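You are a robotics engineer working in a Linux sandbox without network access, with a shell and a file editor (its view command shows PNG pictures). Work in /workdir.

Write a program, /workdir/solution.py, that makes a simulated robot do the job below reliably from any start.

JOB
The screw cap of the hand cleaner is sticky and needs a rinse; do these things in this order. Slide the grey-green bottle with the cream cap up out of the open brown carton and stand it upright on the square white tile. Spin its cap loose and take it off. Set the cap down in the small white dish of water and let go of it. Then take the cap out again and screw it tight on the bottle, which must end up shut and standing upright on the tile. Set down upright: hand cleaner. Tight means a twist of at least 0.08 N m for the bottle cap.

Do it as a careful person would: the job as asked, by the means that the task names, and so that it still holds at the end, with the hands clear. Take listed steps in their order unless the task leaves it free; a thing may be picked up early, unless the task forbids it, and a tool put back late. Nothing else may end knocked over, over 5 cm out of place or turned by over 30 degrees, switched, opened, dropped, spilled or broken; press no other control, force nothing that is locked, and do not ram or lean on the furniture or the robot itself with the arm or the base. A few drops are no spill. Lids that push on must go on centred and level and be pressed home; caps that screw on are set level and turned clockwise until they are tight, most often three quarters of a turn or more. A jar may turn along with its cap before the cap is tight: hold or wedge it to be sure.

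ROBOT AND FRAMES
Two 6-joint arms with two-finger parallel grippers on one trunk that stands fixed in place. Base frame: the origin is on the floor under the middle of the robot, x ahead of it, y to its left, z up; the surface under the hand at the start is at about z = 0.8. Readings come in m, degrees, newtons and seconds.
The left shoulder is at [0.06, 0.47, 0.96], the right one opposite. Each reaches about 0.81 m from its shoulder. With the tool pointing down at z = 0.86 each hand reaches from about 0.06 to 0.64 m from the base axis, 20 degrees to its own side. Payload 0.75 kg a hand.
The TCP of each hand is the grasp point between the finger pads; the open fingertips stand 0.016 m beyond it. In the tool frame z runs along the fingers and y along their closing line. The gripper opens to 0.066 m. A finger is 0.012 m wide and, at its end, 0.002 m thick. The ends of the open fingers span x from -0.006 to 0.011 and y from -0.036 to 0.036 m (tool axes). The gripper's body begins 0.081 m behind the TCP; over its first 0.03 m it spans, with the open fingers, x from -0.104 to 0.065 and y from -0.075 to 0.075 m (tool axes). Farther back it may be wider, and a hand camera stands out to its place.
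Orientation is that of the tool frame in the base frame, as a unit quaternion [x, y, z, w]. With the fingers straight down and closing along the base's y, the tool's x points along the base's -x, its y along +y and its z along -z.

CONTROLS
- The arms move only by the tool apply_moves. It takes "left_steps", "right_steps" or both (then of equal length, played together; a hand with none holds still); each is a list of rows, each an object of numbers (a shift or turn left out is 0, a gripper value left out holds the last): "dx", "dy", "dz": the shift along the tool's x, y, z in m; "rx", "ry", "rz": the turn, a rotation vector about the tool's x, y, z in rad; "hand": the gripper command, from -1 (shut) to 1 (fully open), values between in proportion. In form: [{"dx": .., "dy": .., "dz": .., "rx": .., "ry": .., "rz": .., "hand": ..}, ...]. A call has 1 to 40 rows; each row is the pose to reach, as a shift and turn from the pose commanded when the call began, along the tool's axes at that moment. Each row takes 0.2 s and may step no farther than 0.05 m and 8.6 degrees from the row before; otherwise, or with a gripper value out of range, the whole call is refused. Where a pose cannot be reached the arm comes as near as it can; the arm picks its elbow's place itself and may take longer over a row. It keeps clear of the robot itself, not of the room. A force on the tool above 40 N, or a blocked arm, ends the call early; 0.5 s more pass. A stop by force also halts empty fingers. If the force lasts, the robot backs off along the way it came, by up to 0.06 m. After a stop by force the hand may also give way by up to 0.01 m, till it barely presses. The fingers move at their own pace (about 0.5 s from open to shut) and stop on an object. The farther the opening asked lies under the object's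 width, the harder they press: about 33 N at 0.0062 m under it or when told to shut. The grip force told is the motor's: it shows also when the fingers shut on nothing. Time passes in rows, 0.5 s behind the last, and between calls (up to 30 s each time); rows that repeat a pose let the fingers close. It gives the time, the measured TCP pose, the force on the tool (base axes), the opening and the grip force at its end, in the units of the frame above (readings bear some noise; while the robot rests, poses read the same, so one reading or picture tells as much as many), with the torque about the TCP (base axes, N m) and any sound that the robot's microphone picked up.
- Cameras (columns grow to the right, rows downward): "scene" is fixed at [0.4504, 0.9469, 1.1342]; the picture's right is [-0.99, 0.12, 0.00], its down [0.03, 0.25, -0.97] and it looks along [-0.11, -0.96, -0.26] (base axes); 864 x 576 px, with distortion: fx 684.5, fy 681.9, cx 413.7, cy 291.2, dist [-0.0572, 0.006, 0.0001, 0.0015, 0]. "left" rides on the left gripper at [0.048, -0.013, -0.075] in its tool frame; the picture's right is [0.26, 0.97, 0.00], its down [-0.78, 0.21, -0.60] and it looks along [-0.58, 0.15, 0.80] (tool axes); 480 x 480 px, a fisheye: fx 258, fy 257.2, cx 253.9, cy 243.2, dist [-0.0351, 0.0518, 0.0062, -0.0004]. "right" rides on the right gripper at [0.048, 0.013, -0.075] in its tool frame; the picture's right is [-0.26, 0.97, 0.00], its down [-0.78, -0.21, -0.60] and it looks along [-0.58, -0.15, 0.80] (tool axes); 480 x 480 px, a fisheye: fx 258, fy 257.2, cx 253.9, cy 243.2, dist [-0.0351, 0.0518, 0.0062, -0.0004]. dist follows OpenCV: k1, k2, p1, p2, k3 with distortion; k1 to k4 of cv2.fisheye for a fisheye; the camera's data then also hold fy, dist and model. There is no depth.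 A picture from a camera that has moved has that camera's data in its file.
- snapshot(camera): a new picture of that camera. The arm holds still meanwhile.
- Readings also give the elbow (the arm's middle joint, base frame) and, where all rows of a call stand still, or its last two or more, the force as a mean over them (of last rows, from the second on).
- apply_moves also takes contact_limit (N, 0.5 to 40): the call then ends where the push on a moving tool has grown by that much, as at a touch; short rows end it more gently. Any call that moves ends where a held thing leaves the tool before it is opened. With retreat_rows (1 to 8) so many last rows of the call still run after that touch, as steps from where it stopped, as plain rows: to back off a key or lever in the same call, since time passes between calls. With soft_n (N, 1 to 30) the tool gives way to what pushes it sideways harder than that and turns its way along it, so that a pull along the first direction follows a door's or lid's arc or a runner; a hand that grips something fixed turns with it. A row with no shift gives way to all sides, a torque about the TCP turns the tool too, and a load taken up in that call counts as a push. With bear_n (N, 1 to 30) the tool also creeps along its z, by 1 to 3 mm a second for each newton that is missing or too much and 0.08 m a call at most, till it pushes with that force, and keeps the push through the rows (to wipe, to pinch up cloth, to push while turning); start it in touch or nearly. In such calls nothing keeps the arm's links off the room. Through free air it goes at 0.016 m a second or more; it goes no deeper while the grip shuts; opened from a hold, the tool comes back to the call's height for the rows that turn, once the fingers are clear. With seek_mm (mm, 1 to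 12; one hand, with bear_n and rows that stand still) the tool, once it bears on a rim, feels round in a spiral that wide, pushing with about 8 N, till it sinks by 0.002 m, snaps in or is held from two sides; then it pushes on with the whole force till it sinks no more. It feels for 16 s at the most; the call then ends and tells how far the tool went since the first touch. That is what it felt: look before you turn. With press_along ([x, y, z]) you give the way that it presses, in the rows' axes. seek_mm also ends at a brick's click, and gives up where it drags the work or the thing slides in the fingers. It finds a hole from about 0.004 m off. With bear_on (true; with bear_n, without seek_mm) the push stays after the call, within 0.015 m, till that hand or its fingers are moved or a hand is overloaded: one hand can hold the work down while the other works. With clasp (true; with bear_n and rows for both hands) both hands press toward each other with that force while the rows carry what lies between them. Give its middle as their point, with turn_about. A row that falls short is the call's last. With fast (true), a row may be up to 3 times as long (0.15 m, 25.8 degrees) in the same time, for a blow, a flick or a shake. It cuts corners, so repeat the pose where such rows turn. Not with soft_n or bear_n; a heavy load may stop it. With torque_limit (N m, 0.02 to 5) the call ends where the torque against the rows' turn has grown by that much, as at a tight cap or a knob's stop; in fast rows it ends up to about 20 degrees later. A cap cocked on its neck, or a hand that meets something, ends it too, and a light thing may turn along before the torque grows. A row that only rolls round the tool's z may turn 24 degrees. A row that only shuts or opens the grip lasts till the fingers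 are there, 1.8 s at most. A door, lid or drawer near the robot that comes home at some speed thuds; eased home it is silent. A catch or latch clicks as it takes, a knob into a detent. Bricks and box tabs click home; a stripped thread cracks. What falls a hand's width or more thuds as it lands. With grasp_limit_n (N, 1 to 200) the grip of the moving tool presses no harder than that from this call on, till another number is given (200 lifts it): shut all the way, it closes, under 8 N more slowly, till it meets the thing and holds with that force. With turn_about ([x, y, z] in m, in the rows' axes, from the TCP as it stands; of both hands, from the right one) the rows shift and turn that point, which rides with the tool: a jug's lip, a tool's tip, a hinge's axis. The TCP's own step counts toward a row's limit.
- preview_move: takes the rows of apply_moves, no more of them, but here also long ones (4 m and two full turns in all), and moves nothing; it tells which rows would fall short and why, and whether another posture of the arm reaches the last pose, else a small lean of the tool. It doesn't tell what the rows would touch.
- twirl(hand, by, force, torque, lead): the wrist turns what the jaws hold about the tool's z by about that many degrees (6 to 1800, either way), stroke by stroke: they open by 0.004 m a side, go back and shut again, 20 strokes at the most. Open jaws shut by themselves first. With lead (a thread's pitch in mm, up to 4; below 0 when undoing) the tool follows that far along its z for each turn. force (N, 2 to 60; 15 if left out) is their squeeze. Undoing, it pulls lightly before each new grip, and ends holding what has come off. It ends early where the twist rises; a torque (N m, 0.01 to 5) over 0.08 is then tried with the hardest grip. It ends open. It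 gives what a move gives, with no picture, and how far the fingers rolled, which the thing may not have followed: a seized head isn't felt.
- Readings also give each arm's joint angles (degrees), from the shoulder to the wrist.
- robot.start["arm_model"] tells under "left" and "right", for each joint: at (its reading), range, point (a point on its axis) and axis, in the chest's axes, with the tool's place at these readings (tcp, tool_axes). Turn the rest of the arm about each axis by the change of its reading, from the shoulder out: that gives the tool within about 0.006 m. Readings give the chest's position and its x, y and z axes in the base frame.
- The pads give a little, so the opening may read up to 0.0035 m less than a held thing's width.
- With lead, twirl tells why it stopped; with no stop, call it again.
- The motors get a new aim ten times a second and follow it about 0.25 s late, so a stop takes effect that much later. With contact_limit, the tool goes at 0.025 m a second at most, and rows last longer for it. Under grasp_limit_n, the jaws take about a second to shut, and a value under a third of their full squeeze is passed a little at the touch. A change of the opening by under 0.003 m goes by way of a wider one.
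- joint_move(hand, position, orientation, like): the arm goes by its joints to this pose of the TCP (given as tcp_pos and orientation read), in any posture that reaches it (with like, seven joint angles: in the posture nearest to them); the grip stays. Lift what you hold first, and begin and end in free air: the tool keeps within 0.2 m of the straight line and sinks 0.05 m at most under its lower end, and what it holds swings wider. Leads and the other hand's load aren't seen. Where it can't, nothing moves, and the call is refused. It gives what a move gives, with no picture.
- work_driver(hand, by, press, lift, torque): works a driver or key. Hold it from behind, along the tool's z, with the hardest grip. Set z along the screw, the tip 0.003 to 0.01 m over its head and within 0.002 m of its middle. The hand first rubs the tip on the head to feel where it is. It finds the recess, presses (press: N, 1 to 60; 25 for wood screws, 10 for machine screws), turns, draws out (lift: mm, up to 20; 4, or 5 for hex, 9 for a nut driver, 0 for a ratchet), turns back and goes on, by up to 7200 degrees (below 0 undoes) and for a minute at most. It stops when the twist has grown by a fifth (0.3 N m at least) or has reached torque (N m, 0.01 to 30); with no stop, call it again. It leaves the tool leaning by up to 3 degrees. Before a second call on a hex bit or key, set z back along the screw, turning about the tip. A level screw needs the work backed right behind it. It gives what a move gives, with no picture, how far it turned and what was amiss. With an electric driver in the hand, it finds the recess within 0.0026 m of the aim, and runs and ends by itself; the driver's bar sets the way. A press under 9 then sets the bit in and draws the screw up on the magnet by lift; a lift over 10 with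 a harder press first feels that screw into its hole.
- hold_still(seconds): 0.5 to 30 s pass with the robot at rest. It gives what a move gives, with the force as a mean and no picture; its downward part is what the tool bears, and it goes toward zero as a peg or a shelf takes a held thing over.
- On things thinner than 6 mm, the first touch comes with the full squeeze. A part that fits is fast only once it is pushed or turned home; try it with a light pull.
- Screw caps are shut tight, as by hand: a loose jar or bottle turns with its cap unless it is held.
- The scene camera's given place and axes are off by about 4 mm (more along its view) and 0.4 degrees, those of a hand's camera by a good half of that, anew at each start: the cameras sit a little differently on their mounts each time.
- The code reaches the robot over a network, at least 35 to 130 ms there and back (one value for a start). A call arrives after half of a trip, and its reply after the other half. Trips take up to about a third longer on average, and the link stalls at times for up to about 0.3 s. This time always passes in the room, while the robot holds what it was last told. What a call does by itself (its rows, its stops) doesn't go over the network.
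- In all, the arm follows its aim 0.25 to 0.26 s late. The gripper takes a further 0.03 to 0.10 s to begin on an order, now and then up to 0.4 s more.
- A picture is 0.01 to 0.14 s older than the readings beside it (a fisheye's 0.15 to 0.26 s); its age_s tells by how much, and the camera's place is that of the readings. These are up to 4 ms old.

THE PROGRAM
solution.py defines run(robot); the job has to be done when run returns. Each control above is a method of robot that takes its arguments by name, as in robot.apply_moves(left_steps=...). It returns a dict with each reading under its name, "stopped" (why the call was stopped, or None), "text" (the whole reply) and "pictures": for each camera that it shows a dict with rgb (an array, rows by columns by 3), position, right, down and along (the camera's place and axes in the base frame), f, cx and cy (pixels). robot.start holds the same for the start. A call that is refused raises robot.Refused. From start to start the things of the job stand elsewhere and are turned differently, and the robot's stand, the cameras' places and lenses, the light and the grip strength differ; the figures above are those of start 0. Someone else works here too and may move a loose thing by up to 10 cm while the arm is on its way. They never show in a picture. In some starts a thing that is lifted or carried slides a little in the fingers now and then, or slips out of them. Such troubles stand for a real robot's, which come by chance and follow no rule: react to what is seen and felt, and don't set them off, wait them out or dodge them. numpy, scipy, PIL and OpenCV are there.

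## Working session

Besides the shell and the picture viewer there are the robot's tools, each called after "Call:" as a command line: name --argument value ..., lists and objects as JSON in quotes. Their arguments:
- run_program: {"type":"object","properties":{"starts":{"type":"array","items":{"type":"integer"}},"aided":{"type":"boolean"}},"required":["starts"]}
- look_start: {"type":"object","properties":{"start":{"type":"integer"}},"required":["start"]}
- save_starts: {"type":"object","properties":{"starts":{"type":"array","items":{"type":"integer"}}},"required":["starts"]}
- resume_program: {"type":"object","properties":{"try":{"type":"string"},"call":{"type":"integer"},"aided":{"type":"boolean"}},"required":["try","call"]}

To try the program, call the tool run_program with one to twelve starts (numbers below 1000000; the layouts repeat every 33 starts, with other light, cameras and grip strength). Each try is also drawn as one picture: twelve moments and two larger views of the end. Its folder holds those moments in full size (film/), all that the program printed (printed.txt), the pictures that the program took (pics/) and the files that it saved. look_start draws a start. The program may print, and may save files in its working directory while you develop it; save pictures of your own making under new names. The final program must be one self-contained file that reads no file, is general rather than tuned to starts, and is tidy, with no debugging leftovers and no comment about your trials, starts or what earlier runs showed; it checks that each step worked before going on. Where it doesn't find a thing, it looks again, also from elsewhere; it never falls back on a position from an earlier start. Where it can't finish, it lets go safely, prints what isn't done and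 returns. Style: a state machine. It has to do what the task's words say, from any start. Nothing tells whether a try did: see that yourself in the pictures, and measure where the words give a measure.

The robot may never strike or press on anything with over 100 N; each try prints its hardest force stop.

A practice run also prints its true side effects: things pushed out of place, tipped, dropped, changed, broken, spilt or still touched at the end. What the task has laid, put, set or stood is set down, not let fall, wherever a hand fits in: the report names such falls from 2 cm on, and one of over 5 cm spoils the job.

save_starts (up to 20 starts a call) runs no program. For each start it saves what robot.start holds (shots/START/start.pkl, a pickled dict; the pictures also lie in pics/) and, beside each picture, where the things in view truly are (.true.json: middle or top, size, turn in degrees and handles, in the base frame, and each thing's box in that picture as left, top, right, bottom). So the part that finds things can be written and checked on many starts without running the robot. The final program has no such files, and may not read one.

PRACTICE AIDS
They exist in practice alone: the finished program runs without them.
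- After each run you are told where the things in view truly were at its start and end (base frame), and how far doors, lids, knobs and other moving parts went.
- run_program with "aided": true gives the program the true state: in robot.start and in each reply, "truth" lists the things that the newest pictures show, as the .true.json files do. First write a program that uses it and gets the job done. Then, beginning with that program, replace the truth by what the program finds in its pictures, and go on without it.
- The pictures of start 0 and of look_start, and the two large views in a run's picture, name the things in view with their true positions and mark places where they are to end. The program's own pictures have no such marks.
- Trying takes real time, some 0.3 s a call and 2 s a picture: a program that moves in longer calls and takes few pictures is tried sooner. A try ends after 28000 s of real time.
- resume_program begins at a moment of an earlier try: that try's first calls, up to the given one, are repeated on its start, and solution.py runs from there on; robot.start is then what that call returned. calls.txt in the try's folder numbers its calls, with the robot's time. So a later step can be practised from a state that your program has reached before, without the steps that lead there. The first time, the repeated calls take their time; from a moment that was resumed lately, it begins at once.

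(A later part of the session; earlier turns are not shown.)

View /workdir/v/f2.jpg

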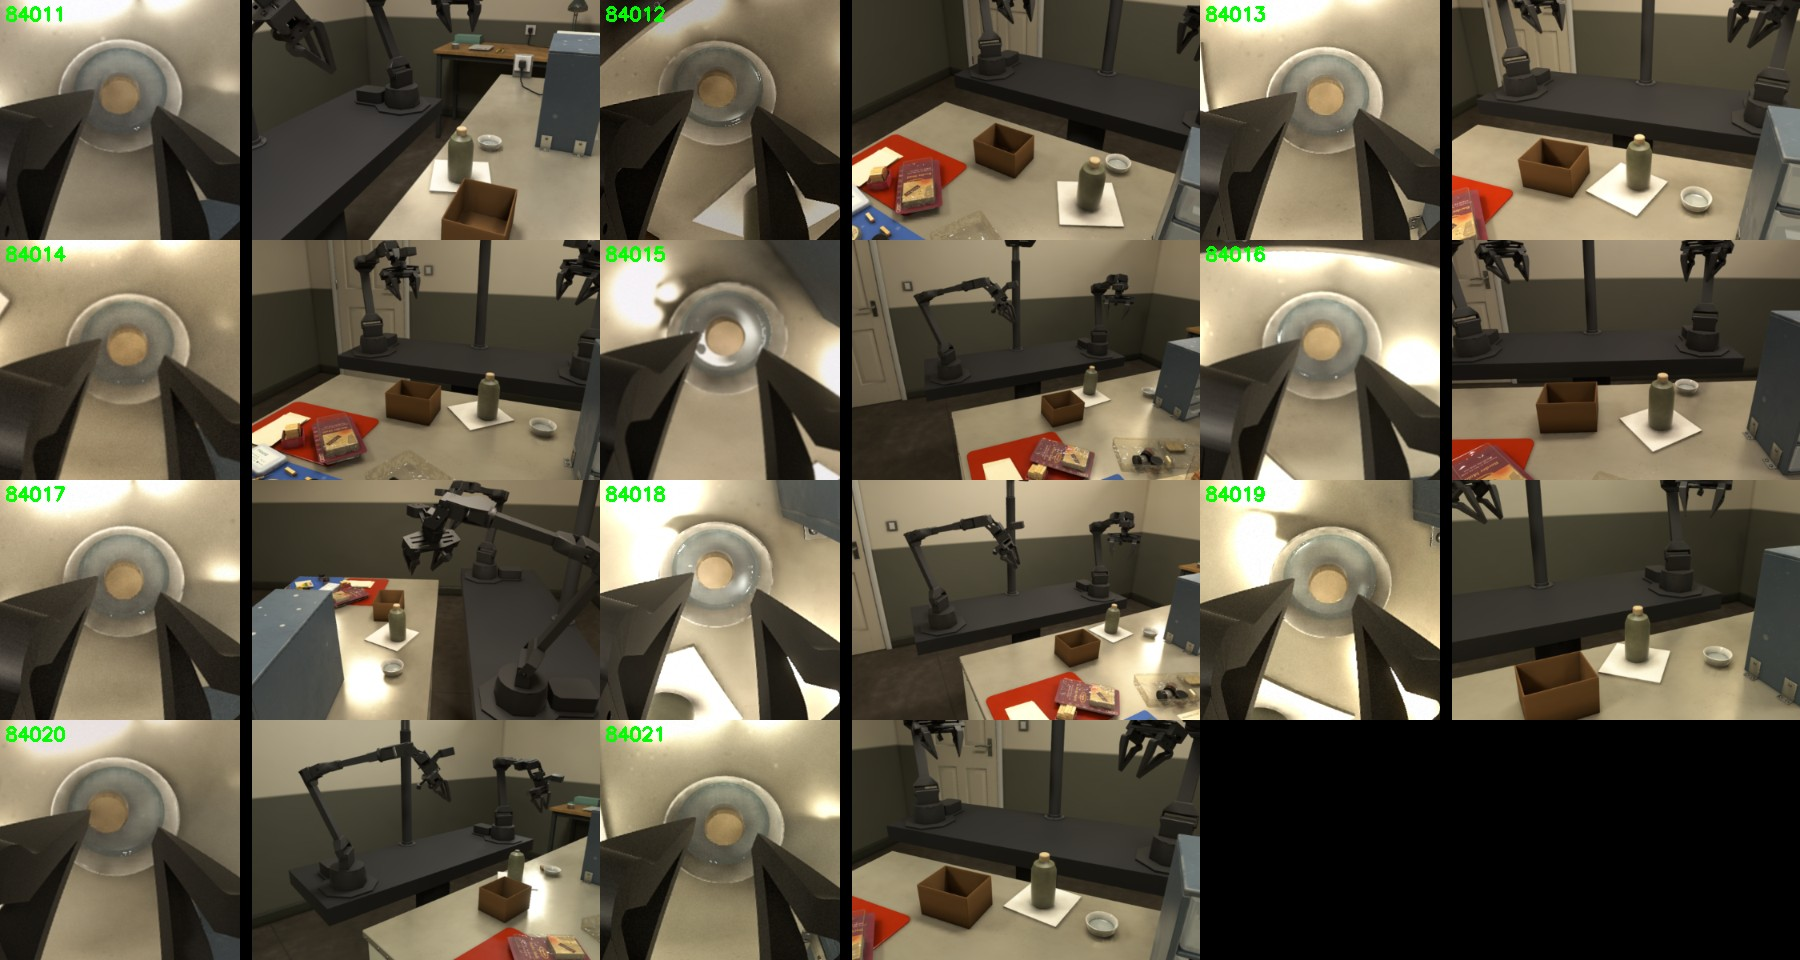

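```bash
cd /workdir/dev; cat seat.py; cat mk_resume.sh; cat build.sh; cat p9_dev.py; sed -n '/^class Picture/,/^class Link/p' ../solution.py
```

```text
import glob,sys,re,pickle,numpy as np
rows=[]
for D in sorted(glob.glob('/workdir/runs/0[2-9]*_*')):
    if D.split('/')[-1][:3]<sys.argv[1]: continue
    try: t=open(D+'/out.txt').read(); log=pickle.load(open(D+'/log.pkl','rb'))[0]
    except Exception: continue
    for m in re.finditer(r'== seat_cap(.*?)\[(\d+)\] == (\w+)',t,re.S):
        L=m[1].split('\n'); G=[(i,l) for i,l in enumerate(L) if '  gap' in l]
        ends=[i for i,l in enumerate(L) if 'seat missed' in l]+([len(L)] if m[3]=='spin_down' else [])
        for e in ends:
            g=[x for x in G if x[0]<e][-2:]
            f=lambda l: np.array(re.search(r'gap \[(.*?)\]',l)[1].split(),float)
            n=int(re.match(r'\[(\d+)\]',g[1][1])[1]); F=[rd for k,nm,rd in log if k==n-1][0].get('left_wrist_force')
            tr=re.search(r'B\[(.*?)\].*C\[(.*?)\] y\S+ t(\d+)',L[g[1][0]-1]); tt=(np.array(tr[2].split(),int)-np.array(tr[1].split(),int)-[0,0,67]).tolist()+[tr[3]] if tr else ''
            nxt=re.search(r'B\[(.*?)\].*C\[(.*?)\] y\S+ t(\d+)',t[m.end():]); t2=(np.array(nxt[2].split(),int)-np.array(nxt[1].split(),int)-[0,0,67]).tolist()+[nxt[3]] if nxt and e==len(L) else 'MISSED'
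            a,b=f(g[0][1]),f(g[1][1])
            rows.append((np.linalg.norm(b[:2]),f"{D.split('/')[-1].replace('_start',':')} above {a} below {b} F{np.round(F)} true {tt} -> {t2}"))
rows.sort(reverse=True); print(len(rows)); print('\n'.join(r[1] for r in rows[:int(sys.argv[2])])); print(np.percentile([r[0] for r in rows],[10,25,50,75,90]))
#!/bin/bash
# mk_resume.sh RUN CALL "python lines that set job fields and state"
cd /workdir/dev; ./build.sh >/dev/null
python - "$1" "$2" "$3" <<'PY'
import sys,pickle,re,numpy as np
run,n=sys.argv[1],int(sys.argv[2]); D=f'/workdir/runs/{run}'
log,fits=pickle.load(open(D+'/log.pkl','rb')); txt=open(D+'/out.txt').read()
st=pickle.load(open('/workdir/shots/0/start.pkl','rb')); st={k:st[k] for k in ('arm_model','chest position','chest axes')}
rd=[e[2] for e in log if e[0]<=n and 'left_tcp_pos' in e[2]][-1]
M=[[float(x)/1000 for x in m.split()] for m in re.findall(r'mount \[(.*?)\]',txt)]
B=[f for f in fits if f[0]<=n and f[1] in('BOTTLE','BODY')][-1]; T=[f for f in fits if f[0]<=n and f[1]=='TILE'][-1]
s=open('/workdir/solution.py').read()
s=s.replace("    job = Job(robot)\n",f"    robot.start = {{**{st!r}, **{rd!r}, **robot.start}}\n    job = Job(robot)\n")
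pre=f"""job.arms['left'].mount, job.arms['right'].mount = np.array({M[:2]})
job.bottle = np.array({B[5].tolist()}); job.level = align(UP, np.array({B[6][:,2].tolist()})); job.cap = job.bottle; job.tight_gap = 0
job.tile, job.tile_rot = np.array({T[5].tolist()}), np.array({T[6].tolist()}); job.freed = job.stood = True
"""
s=s.replace("    state = job.prepare\n","".join("    "+l+"\n" for l in (pre+sys.argv[3]).split("\n")))
open('/workdir/solution.py','w').write(s)
PY
python -m py_compile ../solution.py
#!/bin/bash
cd /workdir/dev
if [ "$1" = final ]; then cat p0_head.py p1_vision.py p2_arm.py p3_job.py | grep -v '#dev$' > ../solution.py
else cat p0_head.py p1_vision.py p2_arm.py p9_dev.py p3_job.py > ../solution.py; fi
python -m py_compile ../solution.py && wc -l ../solution.py
import pickle, time, traceback; np.set_printoptions(suppress=True, linewidth=200)
class Dev:
    def __init__(self): self.out = open('out.txt', 'w'); self.log = []; self.n = 0; self.T = {}; self.job = None; self.fits = []; self.r = None
    def say(self, *a): print(f'[{self.n}]', *[np.round(x, 1) if isinstance(x, np.ndarray) else round(x, 2) if isinstance(x, float) else x for x in a], file=self.out, flush=True)
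    def truth(self, r):
        for t in r.get('truth', []):
            k = {'hand cleaner bottle': 'bottle', 'bottle cap': 'cap', 'baking tile': 'tile', 'mixing dish': 'dish', 'open carton': 'carton'}.get(t['name'])
            if k and 'centre' in t:
                if k in ('tile', 'dish', 'carton') and k in self.T and np.linalg.norm(np.subtract(t['centre'], self.T[k]['centre'])) > 0.004: self.say('  !!MOVED', k, self.T[k]['centre'], t['centre'])
                self.T[k] = t
    def call(self, name, r):
        self.n += 1; self.r = r; self.log.append((self.n, name, {k: v for k, v in r.items() if k not in ('pictures', 'truth')}))
        x = ' | '.join(t for t in r['text'].split('\n') if 'joints allow' not in t and not t.startswith(('left_', 'right_', 'chest', 'time', 'stops so far')))
        if x.strip(): self.say('  !!', x[:260])
    def snap(self, cam, r):
        self.n += 1; self.truth(r); self.log.append((self.n, 'snap ' + cam, dict(truth=dict(self.T))))
    def state(self):
        f = lambda t: f"{np.round(np.array(t['centre']) * 1000).astype(int)} y{t['yaw']:.0f} t{t['tilt']}"
        return ' '.join(k[0].upper() + f(self.T[k]) for k in ('bottle', 'cap') if k in self.T)
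    def fit(self, picture, shape, pos, rot, score):
        name = next((k for k, v in globals().items() if v is shape), 'BOTTLE')
        self.fits.append((self.n, name, picture.eye, picture.axes, np.packbits(picture.free), pos, rot, score))
    def see(self, job, picture, shape, pos, rot, score, word='see'):
        if pos is None: return self.say('  ' + word, next((k for k, v in globals().items() if v is shape), 'BOTTLE'), 'nothing')
        self.fit(picture, shape, pos, rot, score); name = self.fits[-1][1]
        t = self.T.get({'TILE': 'tile', 'DISH': 'dish'}.get(name))
        self.say('  ' + word, name, score, (pos * 1000).round().astype(int), 'tilt', np.degrees(rotvec(align(UP, rot[:, 2])))[:2], 'hand', job.in_hand(pos) * 1000, t['centre'] if t else self.state())
    def off_tile(self):
        if 'tile' in self.T and 'bottle' in self.T: o = np.subtract(self.T['bottle']['centre'], self.T['tile']['centre']) * 1000; return f"{np.abs(o @ spin(self.T['tile']['yaw']))[:2].max():.0f} {o[:2].round()}"
    PEEK = False
    def peek(self, job, word):
        if self.PEEK: job.link.snapshot('scene'); b, c = (np.array(self.T[k]['centre']) * 1000 for k in ('bottle', 'cap')); self.say('   peek', word, c[:2].round().astype(int), (c - b)[:2].round().astype(int), self.T['bottle']['tilt'], self.T['bottle']['yaw'], self.T['cap']['yaw'])
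    def save(self): pickle.dump((self.log, self.fits), open('log.pkl', 'wb'))
DEV = Dev(); say = DEV.say
class Picture:
    """A camera picture with its lens, its edges and a mask of the pixels that nothing near hides."""

    def __init__(self, data, mount=np.zeros(3)):
        self.data = data
        self.axes = np.array([data["right"], data["down"], data["along"]])
        self.eye = np.array(data["position"]) + mount @ self.axes
        self.rgb = cv2.GaussianBlur(np.float32(data["rgb"]), (0, 0), 0.7)
        self.colour = self.rgb @ OPPONENT
        self.free = np.ones(self.rgb.shape[:2], np.uint8)
        self.fields = {}

    def project(self, points):
        x, y, z = np.moveaxis((points - self.eye) @ self.axes.T, -1, 0)
        k = self.data["dist"]
        if self.data["model"] == "fisheye":
            radius = np.hypot(x, y)
            angle = np.arctan2(radius, z)
            gain = angle * np.polyval([*k[3::-1], 1], np.minimum(angle, 1.3) ** 2) / np.maximum(radius, 1e-9)
            u, v = x * gain, y * gain
        else:
            a, b = x / np.maximum(z, 0.01), y / np.maximum(z, 0.01)
            square = np.minimum(a * a + b * b, 1.5)
            gain = np.polyval([k[4], k[1], k[0], 1], square)
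            u = a * gain + 2 * k[2] * a * b + k[3] * (square + 2 * a * a)
            v = b * gain + 2 * k[3] * a * b + k[2] * (square + 2 * b * b)
        return np.stack([u * self.data["f"] + self.data["cx"], v * self.data["fy"] + self.data["cy"]], -1)

    def ground(self, pixels, point, normal):
        """Where the rays of these pixels meet a plane; rays that miss it are left out."""
        flat = (pixels - [self.data["cx"], self.data["cy"]]) / [self.data["f"], self.data["fy"]]
        angles = np.linspace(0, 1.3, 60)
        side = self.project(self.eye + np.c_[np.sin(angles), 0 * angles, np.cos(angles)] @ self.axes)
        angle = np.interp(np.linalg.norm(flat, axis=1), (side[:, 0] - self.data["cx"]) / self.data["f"], angles)
        rays = np.c_[unit(flat) * np.sin(angle)[:, None], np.cos(angle)] @ self.axes
        rays = rays[rays @ normal < -0.05]
        return self.eye + rays * ((point - self.eye) @ normal / (rays @ normal))[:, None]

    def cover(self, corners):
        """Mask of the convex body with these corners."""
        share = np.linspace(0, 1, 6)[:, None, None, None]
        pixels = self.project(share * corners[:, None] + (1 - share) * corners).reshape(-1, 2)
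        return cv2.fillConvexPoly(np.zeros_like(self.free), cv2.convexHull(np.int32(np.round(pixels))), 1)

    def hide(self, corners):
        self.free[self.cover(corners) > 0] = 0
        self.fields = {}

    @staticmethod
    def sample(image, pixels):
        pixels = np.float32(pixels if pixels.ndim == 3 else pixels[None])
        return cv2.remap(image, pixels, None, cv2.INTER_LINEAR, borderValue=0)

    def tones(self):
        """Blueness and brightness of each pixel, relative to the table's."""
        red, green, blue = np.moveaxis(self.rgb + 10, -1, 0)
        blueness = np.log(blue / red)
        bright = green > np.percentile(green, 60)
        table = bright & (blueness < np.percentile(blueness[bright], 70))
        return blueness - np.median(blueness[table]), green / np.median(green[table])

    def warmth(self, points):
        """How much redder than green the picture is at most of these points."""
        red, green, _ = self.sample(self.rgb, self.project(points))[0].T + 10
        return np.median(np.log(red / green))

    def olive(self):
        """Mask of the broad patches that are greener than the table."""
        blueness, brightness = self.tones()
        greenness = cv2.GaussianBlur(np.log((self.rgb[..., 1] + 10) / (self.rgb[..., 0] + 10)), (0, 0), 1.2)
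        greenness -= np.median(greenness[(np.abs(blueness) < 0.03) & (np.abs(brightness - 1) < 0.3)])
        patches = np.uint8((greenness - 0.3 * blueness > 0.022) & (np.abs(blueness) < 0.2)) * self.free
        return cv2.morphologyEx(patches, cv2.MORPH_OPEN, np.ones((7, 7)))

    def carton(self):
        blueness, brightness = self.tones()
        return cv2.morphologyEx(np.uint8((blueness < -0.3) & (brightness < 0.85)), cv2.MORPH_OPEN, np.ones((3, 3)))

    def hide_carton(self):
        self.free[cv2.dilate(self.carton(), cv2.getStructuringElement(cv2.MORPH_ELLIPSE, (11, 11))) > 0] = 0
        self.fields = {}

    def cabinet(self):
        """Mask of the blue cabinet, with its worn grey edges."""
        blueness, brightness = self.tones()
        dark = (brightness < 0.7) & (self.free > 0)
        core = cv2.morphologyEx(np.uint8(dark & (blueness > 0.3)), cv2.MORPH_OPEN, np.ones((5, 5)))
        whole = (cv2.dilate(core, np.ones((25, 25))) > 0) & dark & (blueness > 0.08)
        return cv2.dilate(np.uint8(whole), np.ones((3, 3)))

    def field(self, blur):
        """Edge directions as doubled angles, of length near 1 on a clear edge."""
        if blur not in self.fields:
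            smooth = cv2.GaussianBlur(self.colour, (0, 0), 0.8)
            gx, gy = cv2.Sobel(smooth, -1, 1, 0, scale=1 / 8), cv2.Sobel(smooth, -1, 0, 1, scale=1 / 8)
            xx, yy, xy = (gx * gx).sum(2), (gy * gy).sum(2), (gx * gy).sum(2)
            field = np.dstack([xx - yy, 2 * xy]) * (self.free / (xx + yy + 12))[..., None]
            self.fields[blur] = cv2.GaussianBlur(np.float32(field), (0, 0), blur) if blur else np.float32(field)
        return self.fields[blur]

    def trace(self, points, tangents):
        """Pixels of outline points and the outline's normals there."""
        pixels = self.project(points)
        along = unit(self.project(points + 1e-4 * tangents) - pixels)
        return pixels, np.stack([-along[..., 1], along[..., 0]], -1)


class Lathe:
    """A turned shape, given as (radius, height, weight of the crease there) from the bottom up."""

    def __init__(self, profile, solid=True):
        self.profile, self.solid, self.least = np.array(profile, float), solid, 0.5

    def outline(self, eye):
        """Points, tangents and weights of the edges that show from the eye, all in the shape's frame."""
        r, z, crease = self.profile.T
        out, up, distance, bearing = np.diff(z), -np.diff(r), np.hypot(*eye[:2]), np.arctan2(eye[1], eye[0])
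        level = out * r[1:] - up * (eye[2] - z[1:])
        edges = []
        for k in range(1, len(r) - 1):
            angles = np.linspace(0, 2 * np.pi, int(16 + 1100 * r[k]), endpoint=False)
            below, above = (out[j] * distance * np.cos(angles) > level[j] for j in (k - 1, k))
            weights = np.where(below != above, 1.0, below * crease[k])
            edges += [(r[k], z[k], a, 0, 0, w) for a, w in zip(angles, weights) if w > 0]
        for k in np.flatnonzero(np.abs(level) < np.abs(out) * distance):
            grazing, side = np.arccos(level[k] / (out[k] * distance)), distance / np.hypot(distance, eye[2] - z[k])
            count = int(np.hypot(side * out[k], up[k]) / 0.003)
            edges += [(r[k] - f * up[k], z[k] + f * out[k], a, -up[k], out[k], 1)
                      for f in (np.arange(count) + 0.5) / max(count, 1) for a in (grazing, -grazing)]
        radius, height, angle, flare, rise, weights = np.array(edges).T
        cos, sin, level = np.cos(angle + bearing), np.sin(angle + bearing), rise == 0
        points = np.c_[radius * cos, radius * sin, height]
        tangents = unit(np.c_[flare * cos - level * sin, flare * sin + level * cos, rise])
        if self.solid:
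            rays = points + unit(eye - points) * np.arange(0.002, 0.12, 0.002)[:, None, None]
            weights *= (np.hypot(rays[..., 0], rays[..., 1]) > np.interp(rays[..., 2], z, r) - 0.0003).all(0)
        return points[weights > 0], tangents[weights > 0], weights[weights > 0]


class Wire:
    """A shape of straight edges, each given by its two ends."""

    def __init__(self, segments, spacing):
        rows = [(a + f * (b - a), unit(b - a)) for a, b in np.array(segments, float)
                for f in np.linspace(0.08, 0.92, max(2, int(np.linalg.norm(b - a) / spacing)))]
        (self.points, self.tangents), self.least = np.array(rows).transpose(1, 0, 2), 0.8

    def outline(self, eye):
        return self.points, self.tangents, np.ones(len(self.points))


def pixels_of(mask):
    """Every third pixel of a mask, as columns and rows."""
    return np.argwhere(mask[::3, ::3])[:, ::-1] * 3.0


def agreement(picture, shape, pos, rot, changes, blur):
    """How well the outline lies on edges, for each change (shift, turn) of the pose."""
    points, tangents, weights = shape.outline((picture.eye - pos) @ rot)
    turns = (turn(changes[:, 3:]) @ rot).transpose(0, 2, 1)
    pixels, normals = picture.trace(points @ turns + (pos + changes[:, :3])[:, None], tangents @ turns)
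    field, (nx, ny) = picture.sample(picture.field(blur), pixels), np.moveaxis(normals, -1, 0)
    shown = picture.sample(picture.free, pixels) @ weights
    matches = field[..., 0] * (nx * nx - ny * ny) + field[..., 1] * 2 * nx * ny
    return matches @ weights / np.maximum(shown, shape.least * weights.sum())


def refine(picture, shape, pos, rot, prior, spread, spans=(6, 4, 3, 2, 2, 2)):
    """Draws the outline onto the nearest edges; the prior pose holds it within about the spread."""
    for span in spans:
        points, tangents, weights = shape.outline((picture.eye - pos) @ rot)
        arms = points @ rot.T
        pixels, normals = picture.trace(arms + pos, tangents @ rot.T)
        steps = np.arange(-span - 1, span + 1.1, 0.5)
        across = pixels[:, None] + steps[:, None] * normals[:, None]
        sideways = normals[:, None, ::-1] * [-1, 1]
        colours = sum(picture.sample(picture.colour, across + k * sideways) for k in (-1.5, 0, 1.5)) / 3
        strength = np.linalg.norm(colours[:, 2:] - colours[:, :-2], axis=2)
        left, mid, right = strength[:, :-2], strength[:, 1:-1], strength[:, 2:]
        peaks = np.sqrt(mid) * (mid >= left) * (mid >= right) * picture.sample(picture.free, across)[:, 2:-2]
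        pick = np.arange(len(peaks)), (peaks * np.exp(-0.5 * (steps[2:-2] / (0.7 * span)) ** 2)).argmax(1)
        misses = steps[2:-2][pick[1]] + 0.25 * (right - left)[pick] / np.maximum((2 * mid - left - right)[pick], 1e-6)
        weights = weights * peaks[pick] ** 4 / (peaks[pick] ** 4 + 25)
        nudged = picture.project(arms + pos + 1e-4 * np.eye(3)[:, None])
        slopes = ((nudged - pixels) * normals).sum(2).T / 1e-4
        slopes, misses = np.c_[slopes, np.cross(arms, slopes)], np.where(weights > 0, misses, 0)
        drift, change = np.r_[pos - prior[0], rotvec(rot @ prior[1].T)], np.zeros(6)
        for _ in range(4):
            trusted = slopes.T * (0.5 * weights / (1 + ((misses - slopes @ change) / (0.3 * span)) ** 2))
            change = np.linalg.solve(trusted @ slopes + np.diag(spread ** -2.0), trusted @ misses - drift / spread ** 2)
        pos, rot = pos + change[:3], turn(change[3:]) @ rot
    return pos, rot


def locate(picture, shape, pos, rot, shift, tilt, twist=0.1, draws=2500):
    """Best pose of the shape within about this shift (m) and tilt (degrees) of the guess, and its score."""
    spread, random = np.r_[np.ones(3) * shift, np.radians([tilt, tilt, twist])], np.random.default_rng(0)
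    changes = random.normal(size=(draws, 6)) * spread
    for blur, jitter in ((3.5, 0.25), (2.0, 0.1), (1.0, 0)):
        scores = agreement(picture, shape, pos, rot, changes, blur)
        best = changes[np.argsort(-scores)[:24]]
        copies = np.repeat(best, draws // 60, 0)
        changes = np.vstack([best, copies + random.normal(size=copies.shape) * spread * jitter])
    poses = [refine(picture, shape, pos + c[:3], turn(c[3:]) @ rot, (pos, rot), spread) for c in best[:12:3]]
    scores = [agreement(picture, shape, *pose, np.zeros((1, 6)), 0)[0] for pose in poses]
    return *poses[int(np.argmax(scores))], max(scores)


def search(picture, shape, low, high):
    """The best upright pose of the shape between two corners above the table, and its score."""
    random, hits, twist = np.random.default_rng(0), [], 45.0 * (shape is TILE)
    probes, has_tone = TONES.get(shape, BOTTLE_TONE)
    fitting = np.uint8(has_tone(*picture.tones())) * picture.free

    def likeness(places, turns):
        pixels = picture.project(probes @ turns.transpose(0, 2, 1) + places[:, None])
        return picture.sample(fitting, pixels).mean(1) / np.maximum(picture.sample(picture.free, pixels).mean(1), 0.5)

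    def best(pos, rot, changes, blur, count):
        changes = changes[likeness(pos + changes[:, :3], turn(changes[:, 3:]) @ rot) > 0.65]
        scores = agreement(picture, shape, pos, rot, changes, blur) if len(changes) else []
        return [(scores[k], pos + changes[k, :3], turn(changes[k, 3:]) @ rot) for k in np.argsort(scores)[-count:]]

    def leaders(count):
        return [hit[1:] for hit in sorted(hits, key=lambda hit: -hit[0])[:count]]

    coarse, fine = np.array([0.032, 0.032, 0.02, 0.04, 0.04, np.radians(twist)]), np.array([1, 1, 1, 6, 6, twist / 3])
    columns, rows = (np.arange(a + 0.03, b + 0.03, 0.06) for a, b in zip(low[:2], high[:2]))
    for cell in np.array([(x, y, low[2]) for y in rows for x in columns]):
        hits += best(cell, np.eye(3), random.uniform(-1, 1, (2500, 6)) * coarse, 1.5, 6)
    for count, size, blur in ((40, 0.004, 1.0), (12, 0.002, 0.6)):
        hits = [hit for pose in leaders(count)
                for hit in best(*pose, random.normal(size=(250, 6)) * size * fine, blur, 1)]
    fits = [locate(picture, shape, *pose, 0.006, 2, 0.1 + twist / 15, 600) for pose in leaders(4)]
    fits = [fit for fit in fits if likeness(fit[0][None], fit[1][None]) > 0.7]
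    return max(fits, key=lambda fit: fit[2], default=(None, None, 0))


def search_fallen(picture, low, high):
    """The best pose of the bottle leaning or lying between two corners, scored by its edges and its green patch."""
    random, olive, shown, hits = np.random.default_rng(0), picture.olive(), picture.free > picture.carton(), []
    _, labels, stats, middles = cv2.connectedComponentsWithStats(olive)
    for label in np.argsort(-stats[1:, cv2.CC_STAT_AREA]) + 1:
        middle = picture.ground(middles[label:label + 1], 0.85 * UP, UP)[:, :2]
        if len(middle) and np.all((low < middle) & (middle < high)):
            break
    else:
        return None, None, 0
    patch = labels == label

    def rated(pos, rot, score):
        body = picture.cover(BODY_HULL @ rot.T + pos) & shown
        return pos, rot, (score + (body & patch).sum() / (body | patch).sum()) / 2

    for tilt in np.radians([15, 32, 50, 68, 90]):
        height = 0.803 + 0.031 * np.sin(tilt) + 0.065 * np.cos(tilt)
        for rot in (spin(heading) @ turn([0, tilt, 0]) for heading in range(0, 360, 20)):
            pos = picture.ground(middles[label:label + 1], height * UP, UP)[0] + 0.067 * rot[:, 2]
            changes = random.normal(size=(1500, 6)) * np.repeat([0.01, 0.1], 3)
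            changes[:, :3] += 0.067 * np.cross(changes[:, 3:], rot[:, 2])
            scores = agreement(picture, WHOLE_BOTTLE, pos, rot, changes, 1.5)
            for k in np.argsort(scores)[-4:]:
                hits.append(rated(pos + changes[k, :3], turn(changes[k, 3:]) @ rot, scores[k]))
    fits = [rated(*locate(picture, WHOLE_BOTTLE, pos, rot, 0.005, 4, 4, 600))
            for pos, rot, _ in sorted(hits, key=lambda hit: -hit[2])[:20]]
    return max(fits, key=lambda fit: fit[2])


FOOT_PROFILE = [(0, -0.132, 0), (0.029, -0.132, 0), (0.031, -0.13, 0)]
BODY_PROFILE = [(0.031, -0.062, 0), (0.031, -0.0343, 0), (0.0252, -0.0171, 0.7), (0.0098, -0.0081, 0)]
CAP_PROFILE = [(0.0098, -0.0076, 0), (0.0126, -0.0076, 0), (0.0126, 0.0053, 0.4), (0.0112, 0.0075, 0.5), (0, 0.0075, 0)]


def rings(*circles):
    """Points on level circles, each given as (radius, height)."""
    return np.array([(r * np.cos(a), r * np.sin(a), z) for a in np.arange(12) * np.pi / 6 for r, z in circles])


def is_white(blueness, brightness):
    return (blueness > 0.06) & (brightness > 0.7)


def is_cream(blueness, brightness):
    return (blueness < -0.06) & (brightness > 0.68) | (brightness > 1.05)


def capped(gap):
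    """The bottle with its cap so far above its tight place."""
    return Lathe(BODY_PROFILE + [(r, z + gap, crease) for r, z, crease in CAP_PROFILE])


BOTTLE = capped(0)
BODY = Lathe(BODY_PROFILE + [(0, -0.0081, 0)])
WHOLE_BODY = Lathe(FOOT_PROFILE + BODY_PROFILE[1:] + [(0, -0.0081, 0)])
WHOLE_BOTTLE = Lathe(FOOT_PROFILE + BODY_PROFILE[1:] + CAP_PROFILE)
CAP = Lathe(CAP_PROFILE)
CAP_TOP = Lathe([(0.0126, -0.002, 0), (0.0126, 0.001, 0)] + CAP_PROFILE[2:])
DISH = Lathe([(0, 0, 0), (0.02, 0, 0), (0.0295, 0.007, 0), (0.0357, 0.027, 1), (0.0345, 0.027, 0), (0.029, 0.0123, 0.8),
              (0, 0.0123, 0)], solid=False)
SQUARE = 0.075 * np.array([[1, 1, 0], [-1, 1, 0], [-1, -1, 0], [1, -1, 0]])
TILE = Wire(np.stack([SQUARE, np.roll(SQUARE, 1, 0)], 1), 0.007)
FINGER_EDGES = np.array([[(-0.001, 0, 0.016), (-0.0132, 0.003, -0.02)], [(-0.001, 0, 0.016), (0.0092, 0, 0.016)],
                         [(0.0092, 0.0002, 0.016), (0.0137, 0.0116, -0.008)]])
CAP_HULL = rings((0.0145, -0.009), (0.0145, 0.009))
BODY_HULL = rings((0.031, -0.131), (0.031, -0.034), (0.025, -0.017))
BOTTLE_HULL = rings((0.035, -0.135), (0.035, -0.025), (0.015, 0.009))
CAP_SPOTS, SHOULDER_SPOTS = rings((0.006, 0.0075)), rings((0.021, -0.015))
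BOTTLE_TONE = rings((0.022, -0.03), (0.022, -0.05))[::3], lambda blueness, brightness: blueness < 0.04
TONES = {TILE: (np.vstack([0.8 * SQUARE, 0.4 * (SQUARE + np.roll(SQUARE, 1, 0)), 0.4 * SQUARE]), is_white),
         DISH: (0.16 * SQUARE + [0, 0, 0.018], is_white),
         CAP_TOP: (CAP_SPOTS[::2], is_cream)}

JOINTS = [0, 1, 3, 4, 5, 6]
STIFFNESS = np.array([4.0, 3.3, 6.0, 1.0, 1.0, 1.0])
ROW_KEYS = ("dx", "dy", "dz", "rx", "ry", "rz")
WRIST_TO_TCP, REACH, LOADED_REACH, SLIGHT_TILT = 0.2, 0.57, 0.555, np.radians(1)


class Trouble(Exception):
    """A step did not work out."""


def require(condition, complaint):
    if not condition:
        raise Trouble(complaint)


class Link:
```

```bash
cd /workdir/dev; sed -n '1,/^class Picture/p' ../solution.py; sed -n '/^class Link/,/^class Job/p' ../solution.py
```

```text
"""Rinses the screw cap of the hand cleaner.

Each thing is found by laying a model of its outline on a picture's edges, and a hand is steered by what its own
camera shows. The arm that reaches best carries the bottle while the other one watches the tile. The left hand does
all work on the cap; it keeps the bottle from turning by pressing it onto the tile while it twists.
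"""
import cv2
import numpy as np
from scipy.spatial.transform import Rotation

UP = np.array([0.0, 0.0, 1.0])


def unit(vectors):
    return vectors / np.maximum(np.linalg.norm(vectors, axis=-1, keepdims=True), 1e-9)


def turn(vector):
    return Rotation.from_rotvec(vector).as_matrix()


def rotvec(matrix):
    return Rotation.from_matrix(matrix).as_rotvec()


def spin(degrees, axis=UP):
    return turn(np.radians(degrees) * axis)


def wrap(degrees):
    return (degrees + 180) % 360 - 180


def angle_between(a, b):
    return np.degrees(np.arccos(np.clip(unit(a) @ unit(b), -1, 1)))


def align(a, b):
    """The smallest turn that takes direction a to direction b."""
    return spin(angle_between(a, b), unit(np.cross(a, b)))


def tool_axes(heading, lean):
    """Tool frame that closes level and points down, leaned toward the heading (degrees)."""
    return spin(heading) @ turn([0, -np.radians(lean), 0]) @ np.diag([-1.0, 1.0, -1.0])


def heading_of(frame):
    return np.degrees(np.arctan2(-frame[0, 1], frame[1, 1]))


OPPONENT = np.float32([[0.33, 2.0, 0.6], [0.33, -2.0, 0.6], [0.33, 0.0, -1.2]])
FINGER = np.array([[-0.002, -0.001, 0.017], [0.0105, -0.001, 0.017], [-0.002, 0.002, 0.017], [0.0105, 0.002, 0.017],
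                   [-0.028, 0.005, -0.06], [0.03, 0.005, -0.06], [-0.028, 0.04, -0.06], [0.025, 0.04, -0.06]])


class Picture:
class Link:
    """The robot, with its latest readings."""

    def __init__(self, robot):
        self.robot, self.reading = robot, robot.start

    def call(self, name, **args):
        self.reading = getattr(self.robot, name)(**args)
        return self.reading

    def snapshot(self, camera):
        reply = self.robot.snapshot(camera=camera)
        return reply["pictures"][camera]


class Arm:
    def __init__(self, link, side):
        self.link, self.side, self.sign = link, side, 1 if side == "left" else -1
        start = link.robot.start
        model, chest, axes = start["arm_model"][side], np.array(start["chest position"]), np.array(start["chest axes"])
        self.zero = np.array(model["at"])[JOINTS]
        self.points = np.array(model["point"])[JOINTS] @ axes + chest
        self.axes = np.array(model["axis"])[JOINTS] @ axes
        self.axes /= np.linalg.norm(self.axes, axis=1)[:, None]
        self.home = np.array(model["tcp"]) @ axes + chest, turn(rotvec((np.array(model["tool_axes"]) @ axes).T))
        self.shoulder = self.points[1]
        self.lag, self.aim, self.mount = np.zeros(6), None, np.zeros(3)

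    def read(self, name):
        return self.link.reading[f"{self.side}_{name}"]

    @property
    def pos(self):
        return np.array(self.read("tcp_pos"))

    @property
    def rot(self):
        return Rotation.from_quat(self.read("orientation")).as_matrix()

    @property
    def joints(self):
        return self.inverse(self.pos, self.rot, np.array(self.read("joint angles"))[JOINTS])

    def azimuth(self, p):
        return np.degrees(np.arctan2(p[1] - self.shoulder[1], p[0] - self.shoulder[0]))

    def distance(self, p):
        return np.linalg.norm((p - self.shoulder)[:2])

    def inward(self, p):
        return unit((self.shoulder - p) * [1, 1, 0])

    def stretch(self, p, R):
        """How far the wrist is from the shoulder at this pose."""
        return np.linalg.norm(p - WRIST_TO_TCP * R[:, 2] - self.shoulder)

    def calibrate(self, data):
        """Finds how the hand camera sits on its mount from where the fingers show in its picture."""
        picture, edges = Picture(data), FINGER_EDGES + [0, self.read("width") / 2, 0]
        fingers = Wire(np.vstack([edges, edges * [1, -1, 1]]), 0.0015)
        pos, _, score = locate(picture, fingers, self.pos, self.rot, 0.0025, 0.05, 0.05, 900)
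        if score > 0.7:
            self.mount = picture.axes @ (self.pos - pos)
        return score > 0.7

    def dead_band(self, p, R):
        wrist = p - WRIST_TO_TCP * R[:, 2] - self.shoulder
        return np.array([0.14, 0.35 + 1.8 * np.hypot(*wrist[:2]), 0.24, 0.0, 0.18, 0.0])

    def forward(self, q):
        R, t, axes, points = np.eye(3), np.zeros(3), [], []
        for axis, point, step in zip(self.axes, self.points, turn(self.axes * np.radians(q - self.zero)[:, None])):
            axes.append(R @ axis)
            points.append(R @ point + t)
            t, R = t + R @ (point - step @ point), R @ step
        p = R @ self.home[0] + t
        return p, R @ self.home[1], np.vstack([np.cross(axes, p - np.array(points)).T, WRIST_TO_TCP * np.array(axes).T])

    def inverse(self, p, R, q):
        for _ in range(5):
            p0, R0, J = self.forward(q)
            error = np.r_[p - p0, WRIST_TO_TCP * rotvec(R @ R0.T)]
            q = q + np.degrees(np.linalg.solve(J.T @ J + 1e-4 * np.eye(6), J.T @ error))
        return q

    def row(self, base, p, R, q, lead):
        """The row that asks for a pose with the joints led by some degrees, and the pose thus commanded."""
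        plain_p, plain_R, _ = self.forward(q)
        lead_p, lead_R, _ = self.forward(q + lead)
        aim = p + lead_p - plain_p, lead_R @ plain_R.T @ R
        step = np.r_[base[1].T @ (aim[0] - base[0]), rotvec(base[1].T @ aim[1])]
        return dict(zip(ROW_KEYS, map(float, step))), aim

    def send(self, rows):
        stopped = self.link.call("apply_moves", **{f"{self.side}_steps": rows})["stopped"]
        if stopped:
            self.lag = np.zeros(6)
            raise Trouble(f"the arm was stopped ({stopped})")

    def move(self, p, R, step=0.02, swing=6.0, grip=None):
        """A straight move. Each joint is led by its dead band, which is taken up before the tool sets off."""
        p0, R0, q = self.pos, self.rot, self.joints
        shift, swung = np.asarray(p) - p0, rotvec(R @ R0.T)
        length = max(np.linalg.norm(shift) / step, np.degrees(np.linalg.norm(swung)) / swing)
        count = int(np.clip(np.ceil(length), 2, 36))
        base, lag, rows = self.forward(q + self.lag)[:2], self.lag.copy(), []
        for k in range(1, count + 1):
            way_p, way_R = p0 + shift * k / count, turn(swung * k / count) @ R0
            before, q = q, self.inverse(way_p, way_R, q)
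            way, band = np.sign(q - before), self.dead_band(way_p, way_R)
            slack = way * np.maximum(band - way * lag, 0) * np.clip(np.abs(q - before) * count / 0.06 - 0.5, 0, 1)
            if k == 1 and np.abs(slack).max() > 0.5:
                rows += [self.row(base, p0, R0, before, lag + share * slack)[0] for share in (0.5, 1)]
                lag += slack
            else:
                lag += np.clip(slack, -1.4, 1.4)
            rows.append(self.row(base, way_p, way_R, q, lag)[0])
        rows = [row if grip is None else {**row, "hand": float(grip)} for row in rows + rows[-1:] * 2]
        self.send(rows)
        self.lag = np.clip(q + lag - self.joints, -band, band)

    def travel(self, p, R, **options):
        """A long move; the turn is split so that the wrist rolls the way its range allows."""
        p0, R0 = self.pos, self.rot
        h0, h1 = heading_of(R0), heading_of(R)
        total = wrap(h1 - self.azimuth(p)) + self.azimuth(p) - wrap(h0 - self.azimuth(p0)) - self.azimuth(p0)
        tilt = rotvec(spin(-h1) @ R @ R0.T @ spin(h0))
        legs = int(abs(total) // 100) + 1
        for f in np.arange(1, legs + 1) / legs:
            self.move(p0 + f * (p - p0), spin(h0 + f * total) @ turn(f * tilt) @ spin(-h0) @ R0, **options)

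    def spare_shoulder(self, q, angle):
        """The shift and tilt of the pose at joints q that let the sticky shoulder stay at this angle."""
        J = self.forward(q)[2]
        weighted, step = J * np.array([1, 1, 1, 0.05, 0.05, 1])[:, None], np.radians(angle - q[1])
        others = np.linalg.lstsq(weighted * [1, 0, 1, 1, 1, 1], -weighted[:, 1] * step, rcond=None)[0]
        change = J @ others + J[:, 1] * step
        return change[:3], change[3:] / WRIST_TO_TCP

    def trim(self, p, R, **options):
        """A small correction that leaves out the shoulder where a slight tilt can stand in for it."""
        shift, tilt = self.spare_shoulder(self.inverse(p, R, self.joints), self.joints[1])
        if np.linalg.norm(tilt) < SLIGHT_TILT:
            p, R = p + shift, turn(tilt) @ R
        self.move(p, R, **options)

    def settle(self, p, R, tol=0.001, tries=4, **options):
        for k in range(tries):
            error = (self.pos - p) * [1, 1, 0.6]
            off = np.degrees(np.linalg.norm(rotvec(self.rot @ R.T)))
            if np.linalg.norm(error) < tol and off < 1.3:
                break
            go = self.trim if np.linalg.norm(error) < 0.006 and off < 3 else self.move
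            go(p, R, **options)

    def anchor(self):
        """Begins a run of open-loop rows. The force read in free air shows how shoulder and elbow are preloaded."""
        self.anchored = q = self.joints
        _, R, J = self.forward(q)
        self.aim = self.forward(q + self.lag)[:2]
        self.preload = self.read("wrist_force") @ (np.cross(J[3:].T, R[:, 2]).T - J[:3]) * [0, 1, 1, 0, 0, 0]

    def play(self, poses, push):
        """Open-loop rows through (position, frame, share of the downward push, grip)."""
        rows, q, base = [], self.joints, self.aim
        for p, R, share, grip in poses:
            q = self.inverse(p, R, q)
            shift, tilt = self.spare_shoulder(q, self.anchored[1])
            part = SLIGHT_TILT / max(np.linalg.norm(tilt), SLIGHT_TILT)
            p, R = p + part * shift, turn(part * tilt) @ R
            torques = -self.forward(q)[2][2] * (push * np.array([0, 1, 1.1, 1, 1, 0]) + [0, 2.5, 0, 0, 0, 0])
            row, self.aim = self.row(base, p, R, q, self.lag + share * (torques - self.preload) / STIFFNESS)
            rows.append({**row, "hand": float(grip)})
        self.send(rows)

    def grip(self, value):
        self.link.call("apply_moves", **{f"{self.side}_steps": [{"hand": float(value)}] * 3})


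TABLE, TILE_TOP, CARTON_RIM, CAP_HEIGHT, CAP_OVER_FOOT, CAP_OVER_DISH_FOOT = 0.8, 0.806, 0.885, 0.937, 0.132, 0.0115
WORK_AREA = (0.28, -0.28), (0.7, 0.56)
SCENE = [("scene", None, 0, 0)]
POSTS = {"left": [("left", (0.33, 0.33, 1.15), -50, 28), ("left", (0.38, 0.3, 1.2), -70, 25)],
         "right": [("right", (0.28, -0.18, 1.15), 58, 35), ("right", (0.3, -0.1, 1.2), 62, 25)]}
LOOKOUTS = [("left", (0.36, 0.26, 1.1), -8, 18), ("left", (0.34, 0.14, 1.1), -25, 18),
            ("left", (0.33, 0.37, 1.06), 10, 12)]
SIDE_GRASP, TOP_GRASP, DISH_GRASP = np.array([[0.005, 0.0, 0.009], [0.0008, 0.0, 0.013], [0.0025, 0.0, 0.012]])
SIDEWAYS = np.array([0.004, 0.004, 0.0004])
OPEN, AJAR, WIDER, NARROW, SHUT = 1.0, 0.6, 0.2, -0.04, -1.0
LONG, SHORT, LIGHT, HARD = 72, 28, 5, 12.5
LIFT, LOW_LIFT, HOVER, ON_TILE, PATIENCE = 0.105, 0.03, 0.022, 0.038, 12
GRIPPER_BLOCKS = [((-0.027, 0, 0.027), (-0.05, 0.05), (-0.05,)),
                  ((-0.02, 0.02), (-0.075, -0.05, -0.025, 0.025, 0.05, 0.075), (-0.07, -0.095)),
                  ((0.04, 0.063), (-0.025, 0.0), (-0.07, -0.092)),
                  ((-0.06, -0.08, -0.1, -0.122), (-0.025, 0.025), (-0.09, -0.13))]
GRIPPER = np.array([(x, y, z) for xs, ys, zs in GRIPPER_BLOCKS for x in xs for y in ys for z in zs])
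WRIST_FORK = np.array([(x, y, 0) for x in (-0.03, 0, 0.03) for y in (-0.036, 0, 0.036)])


class Job:
```

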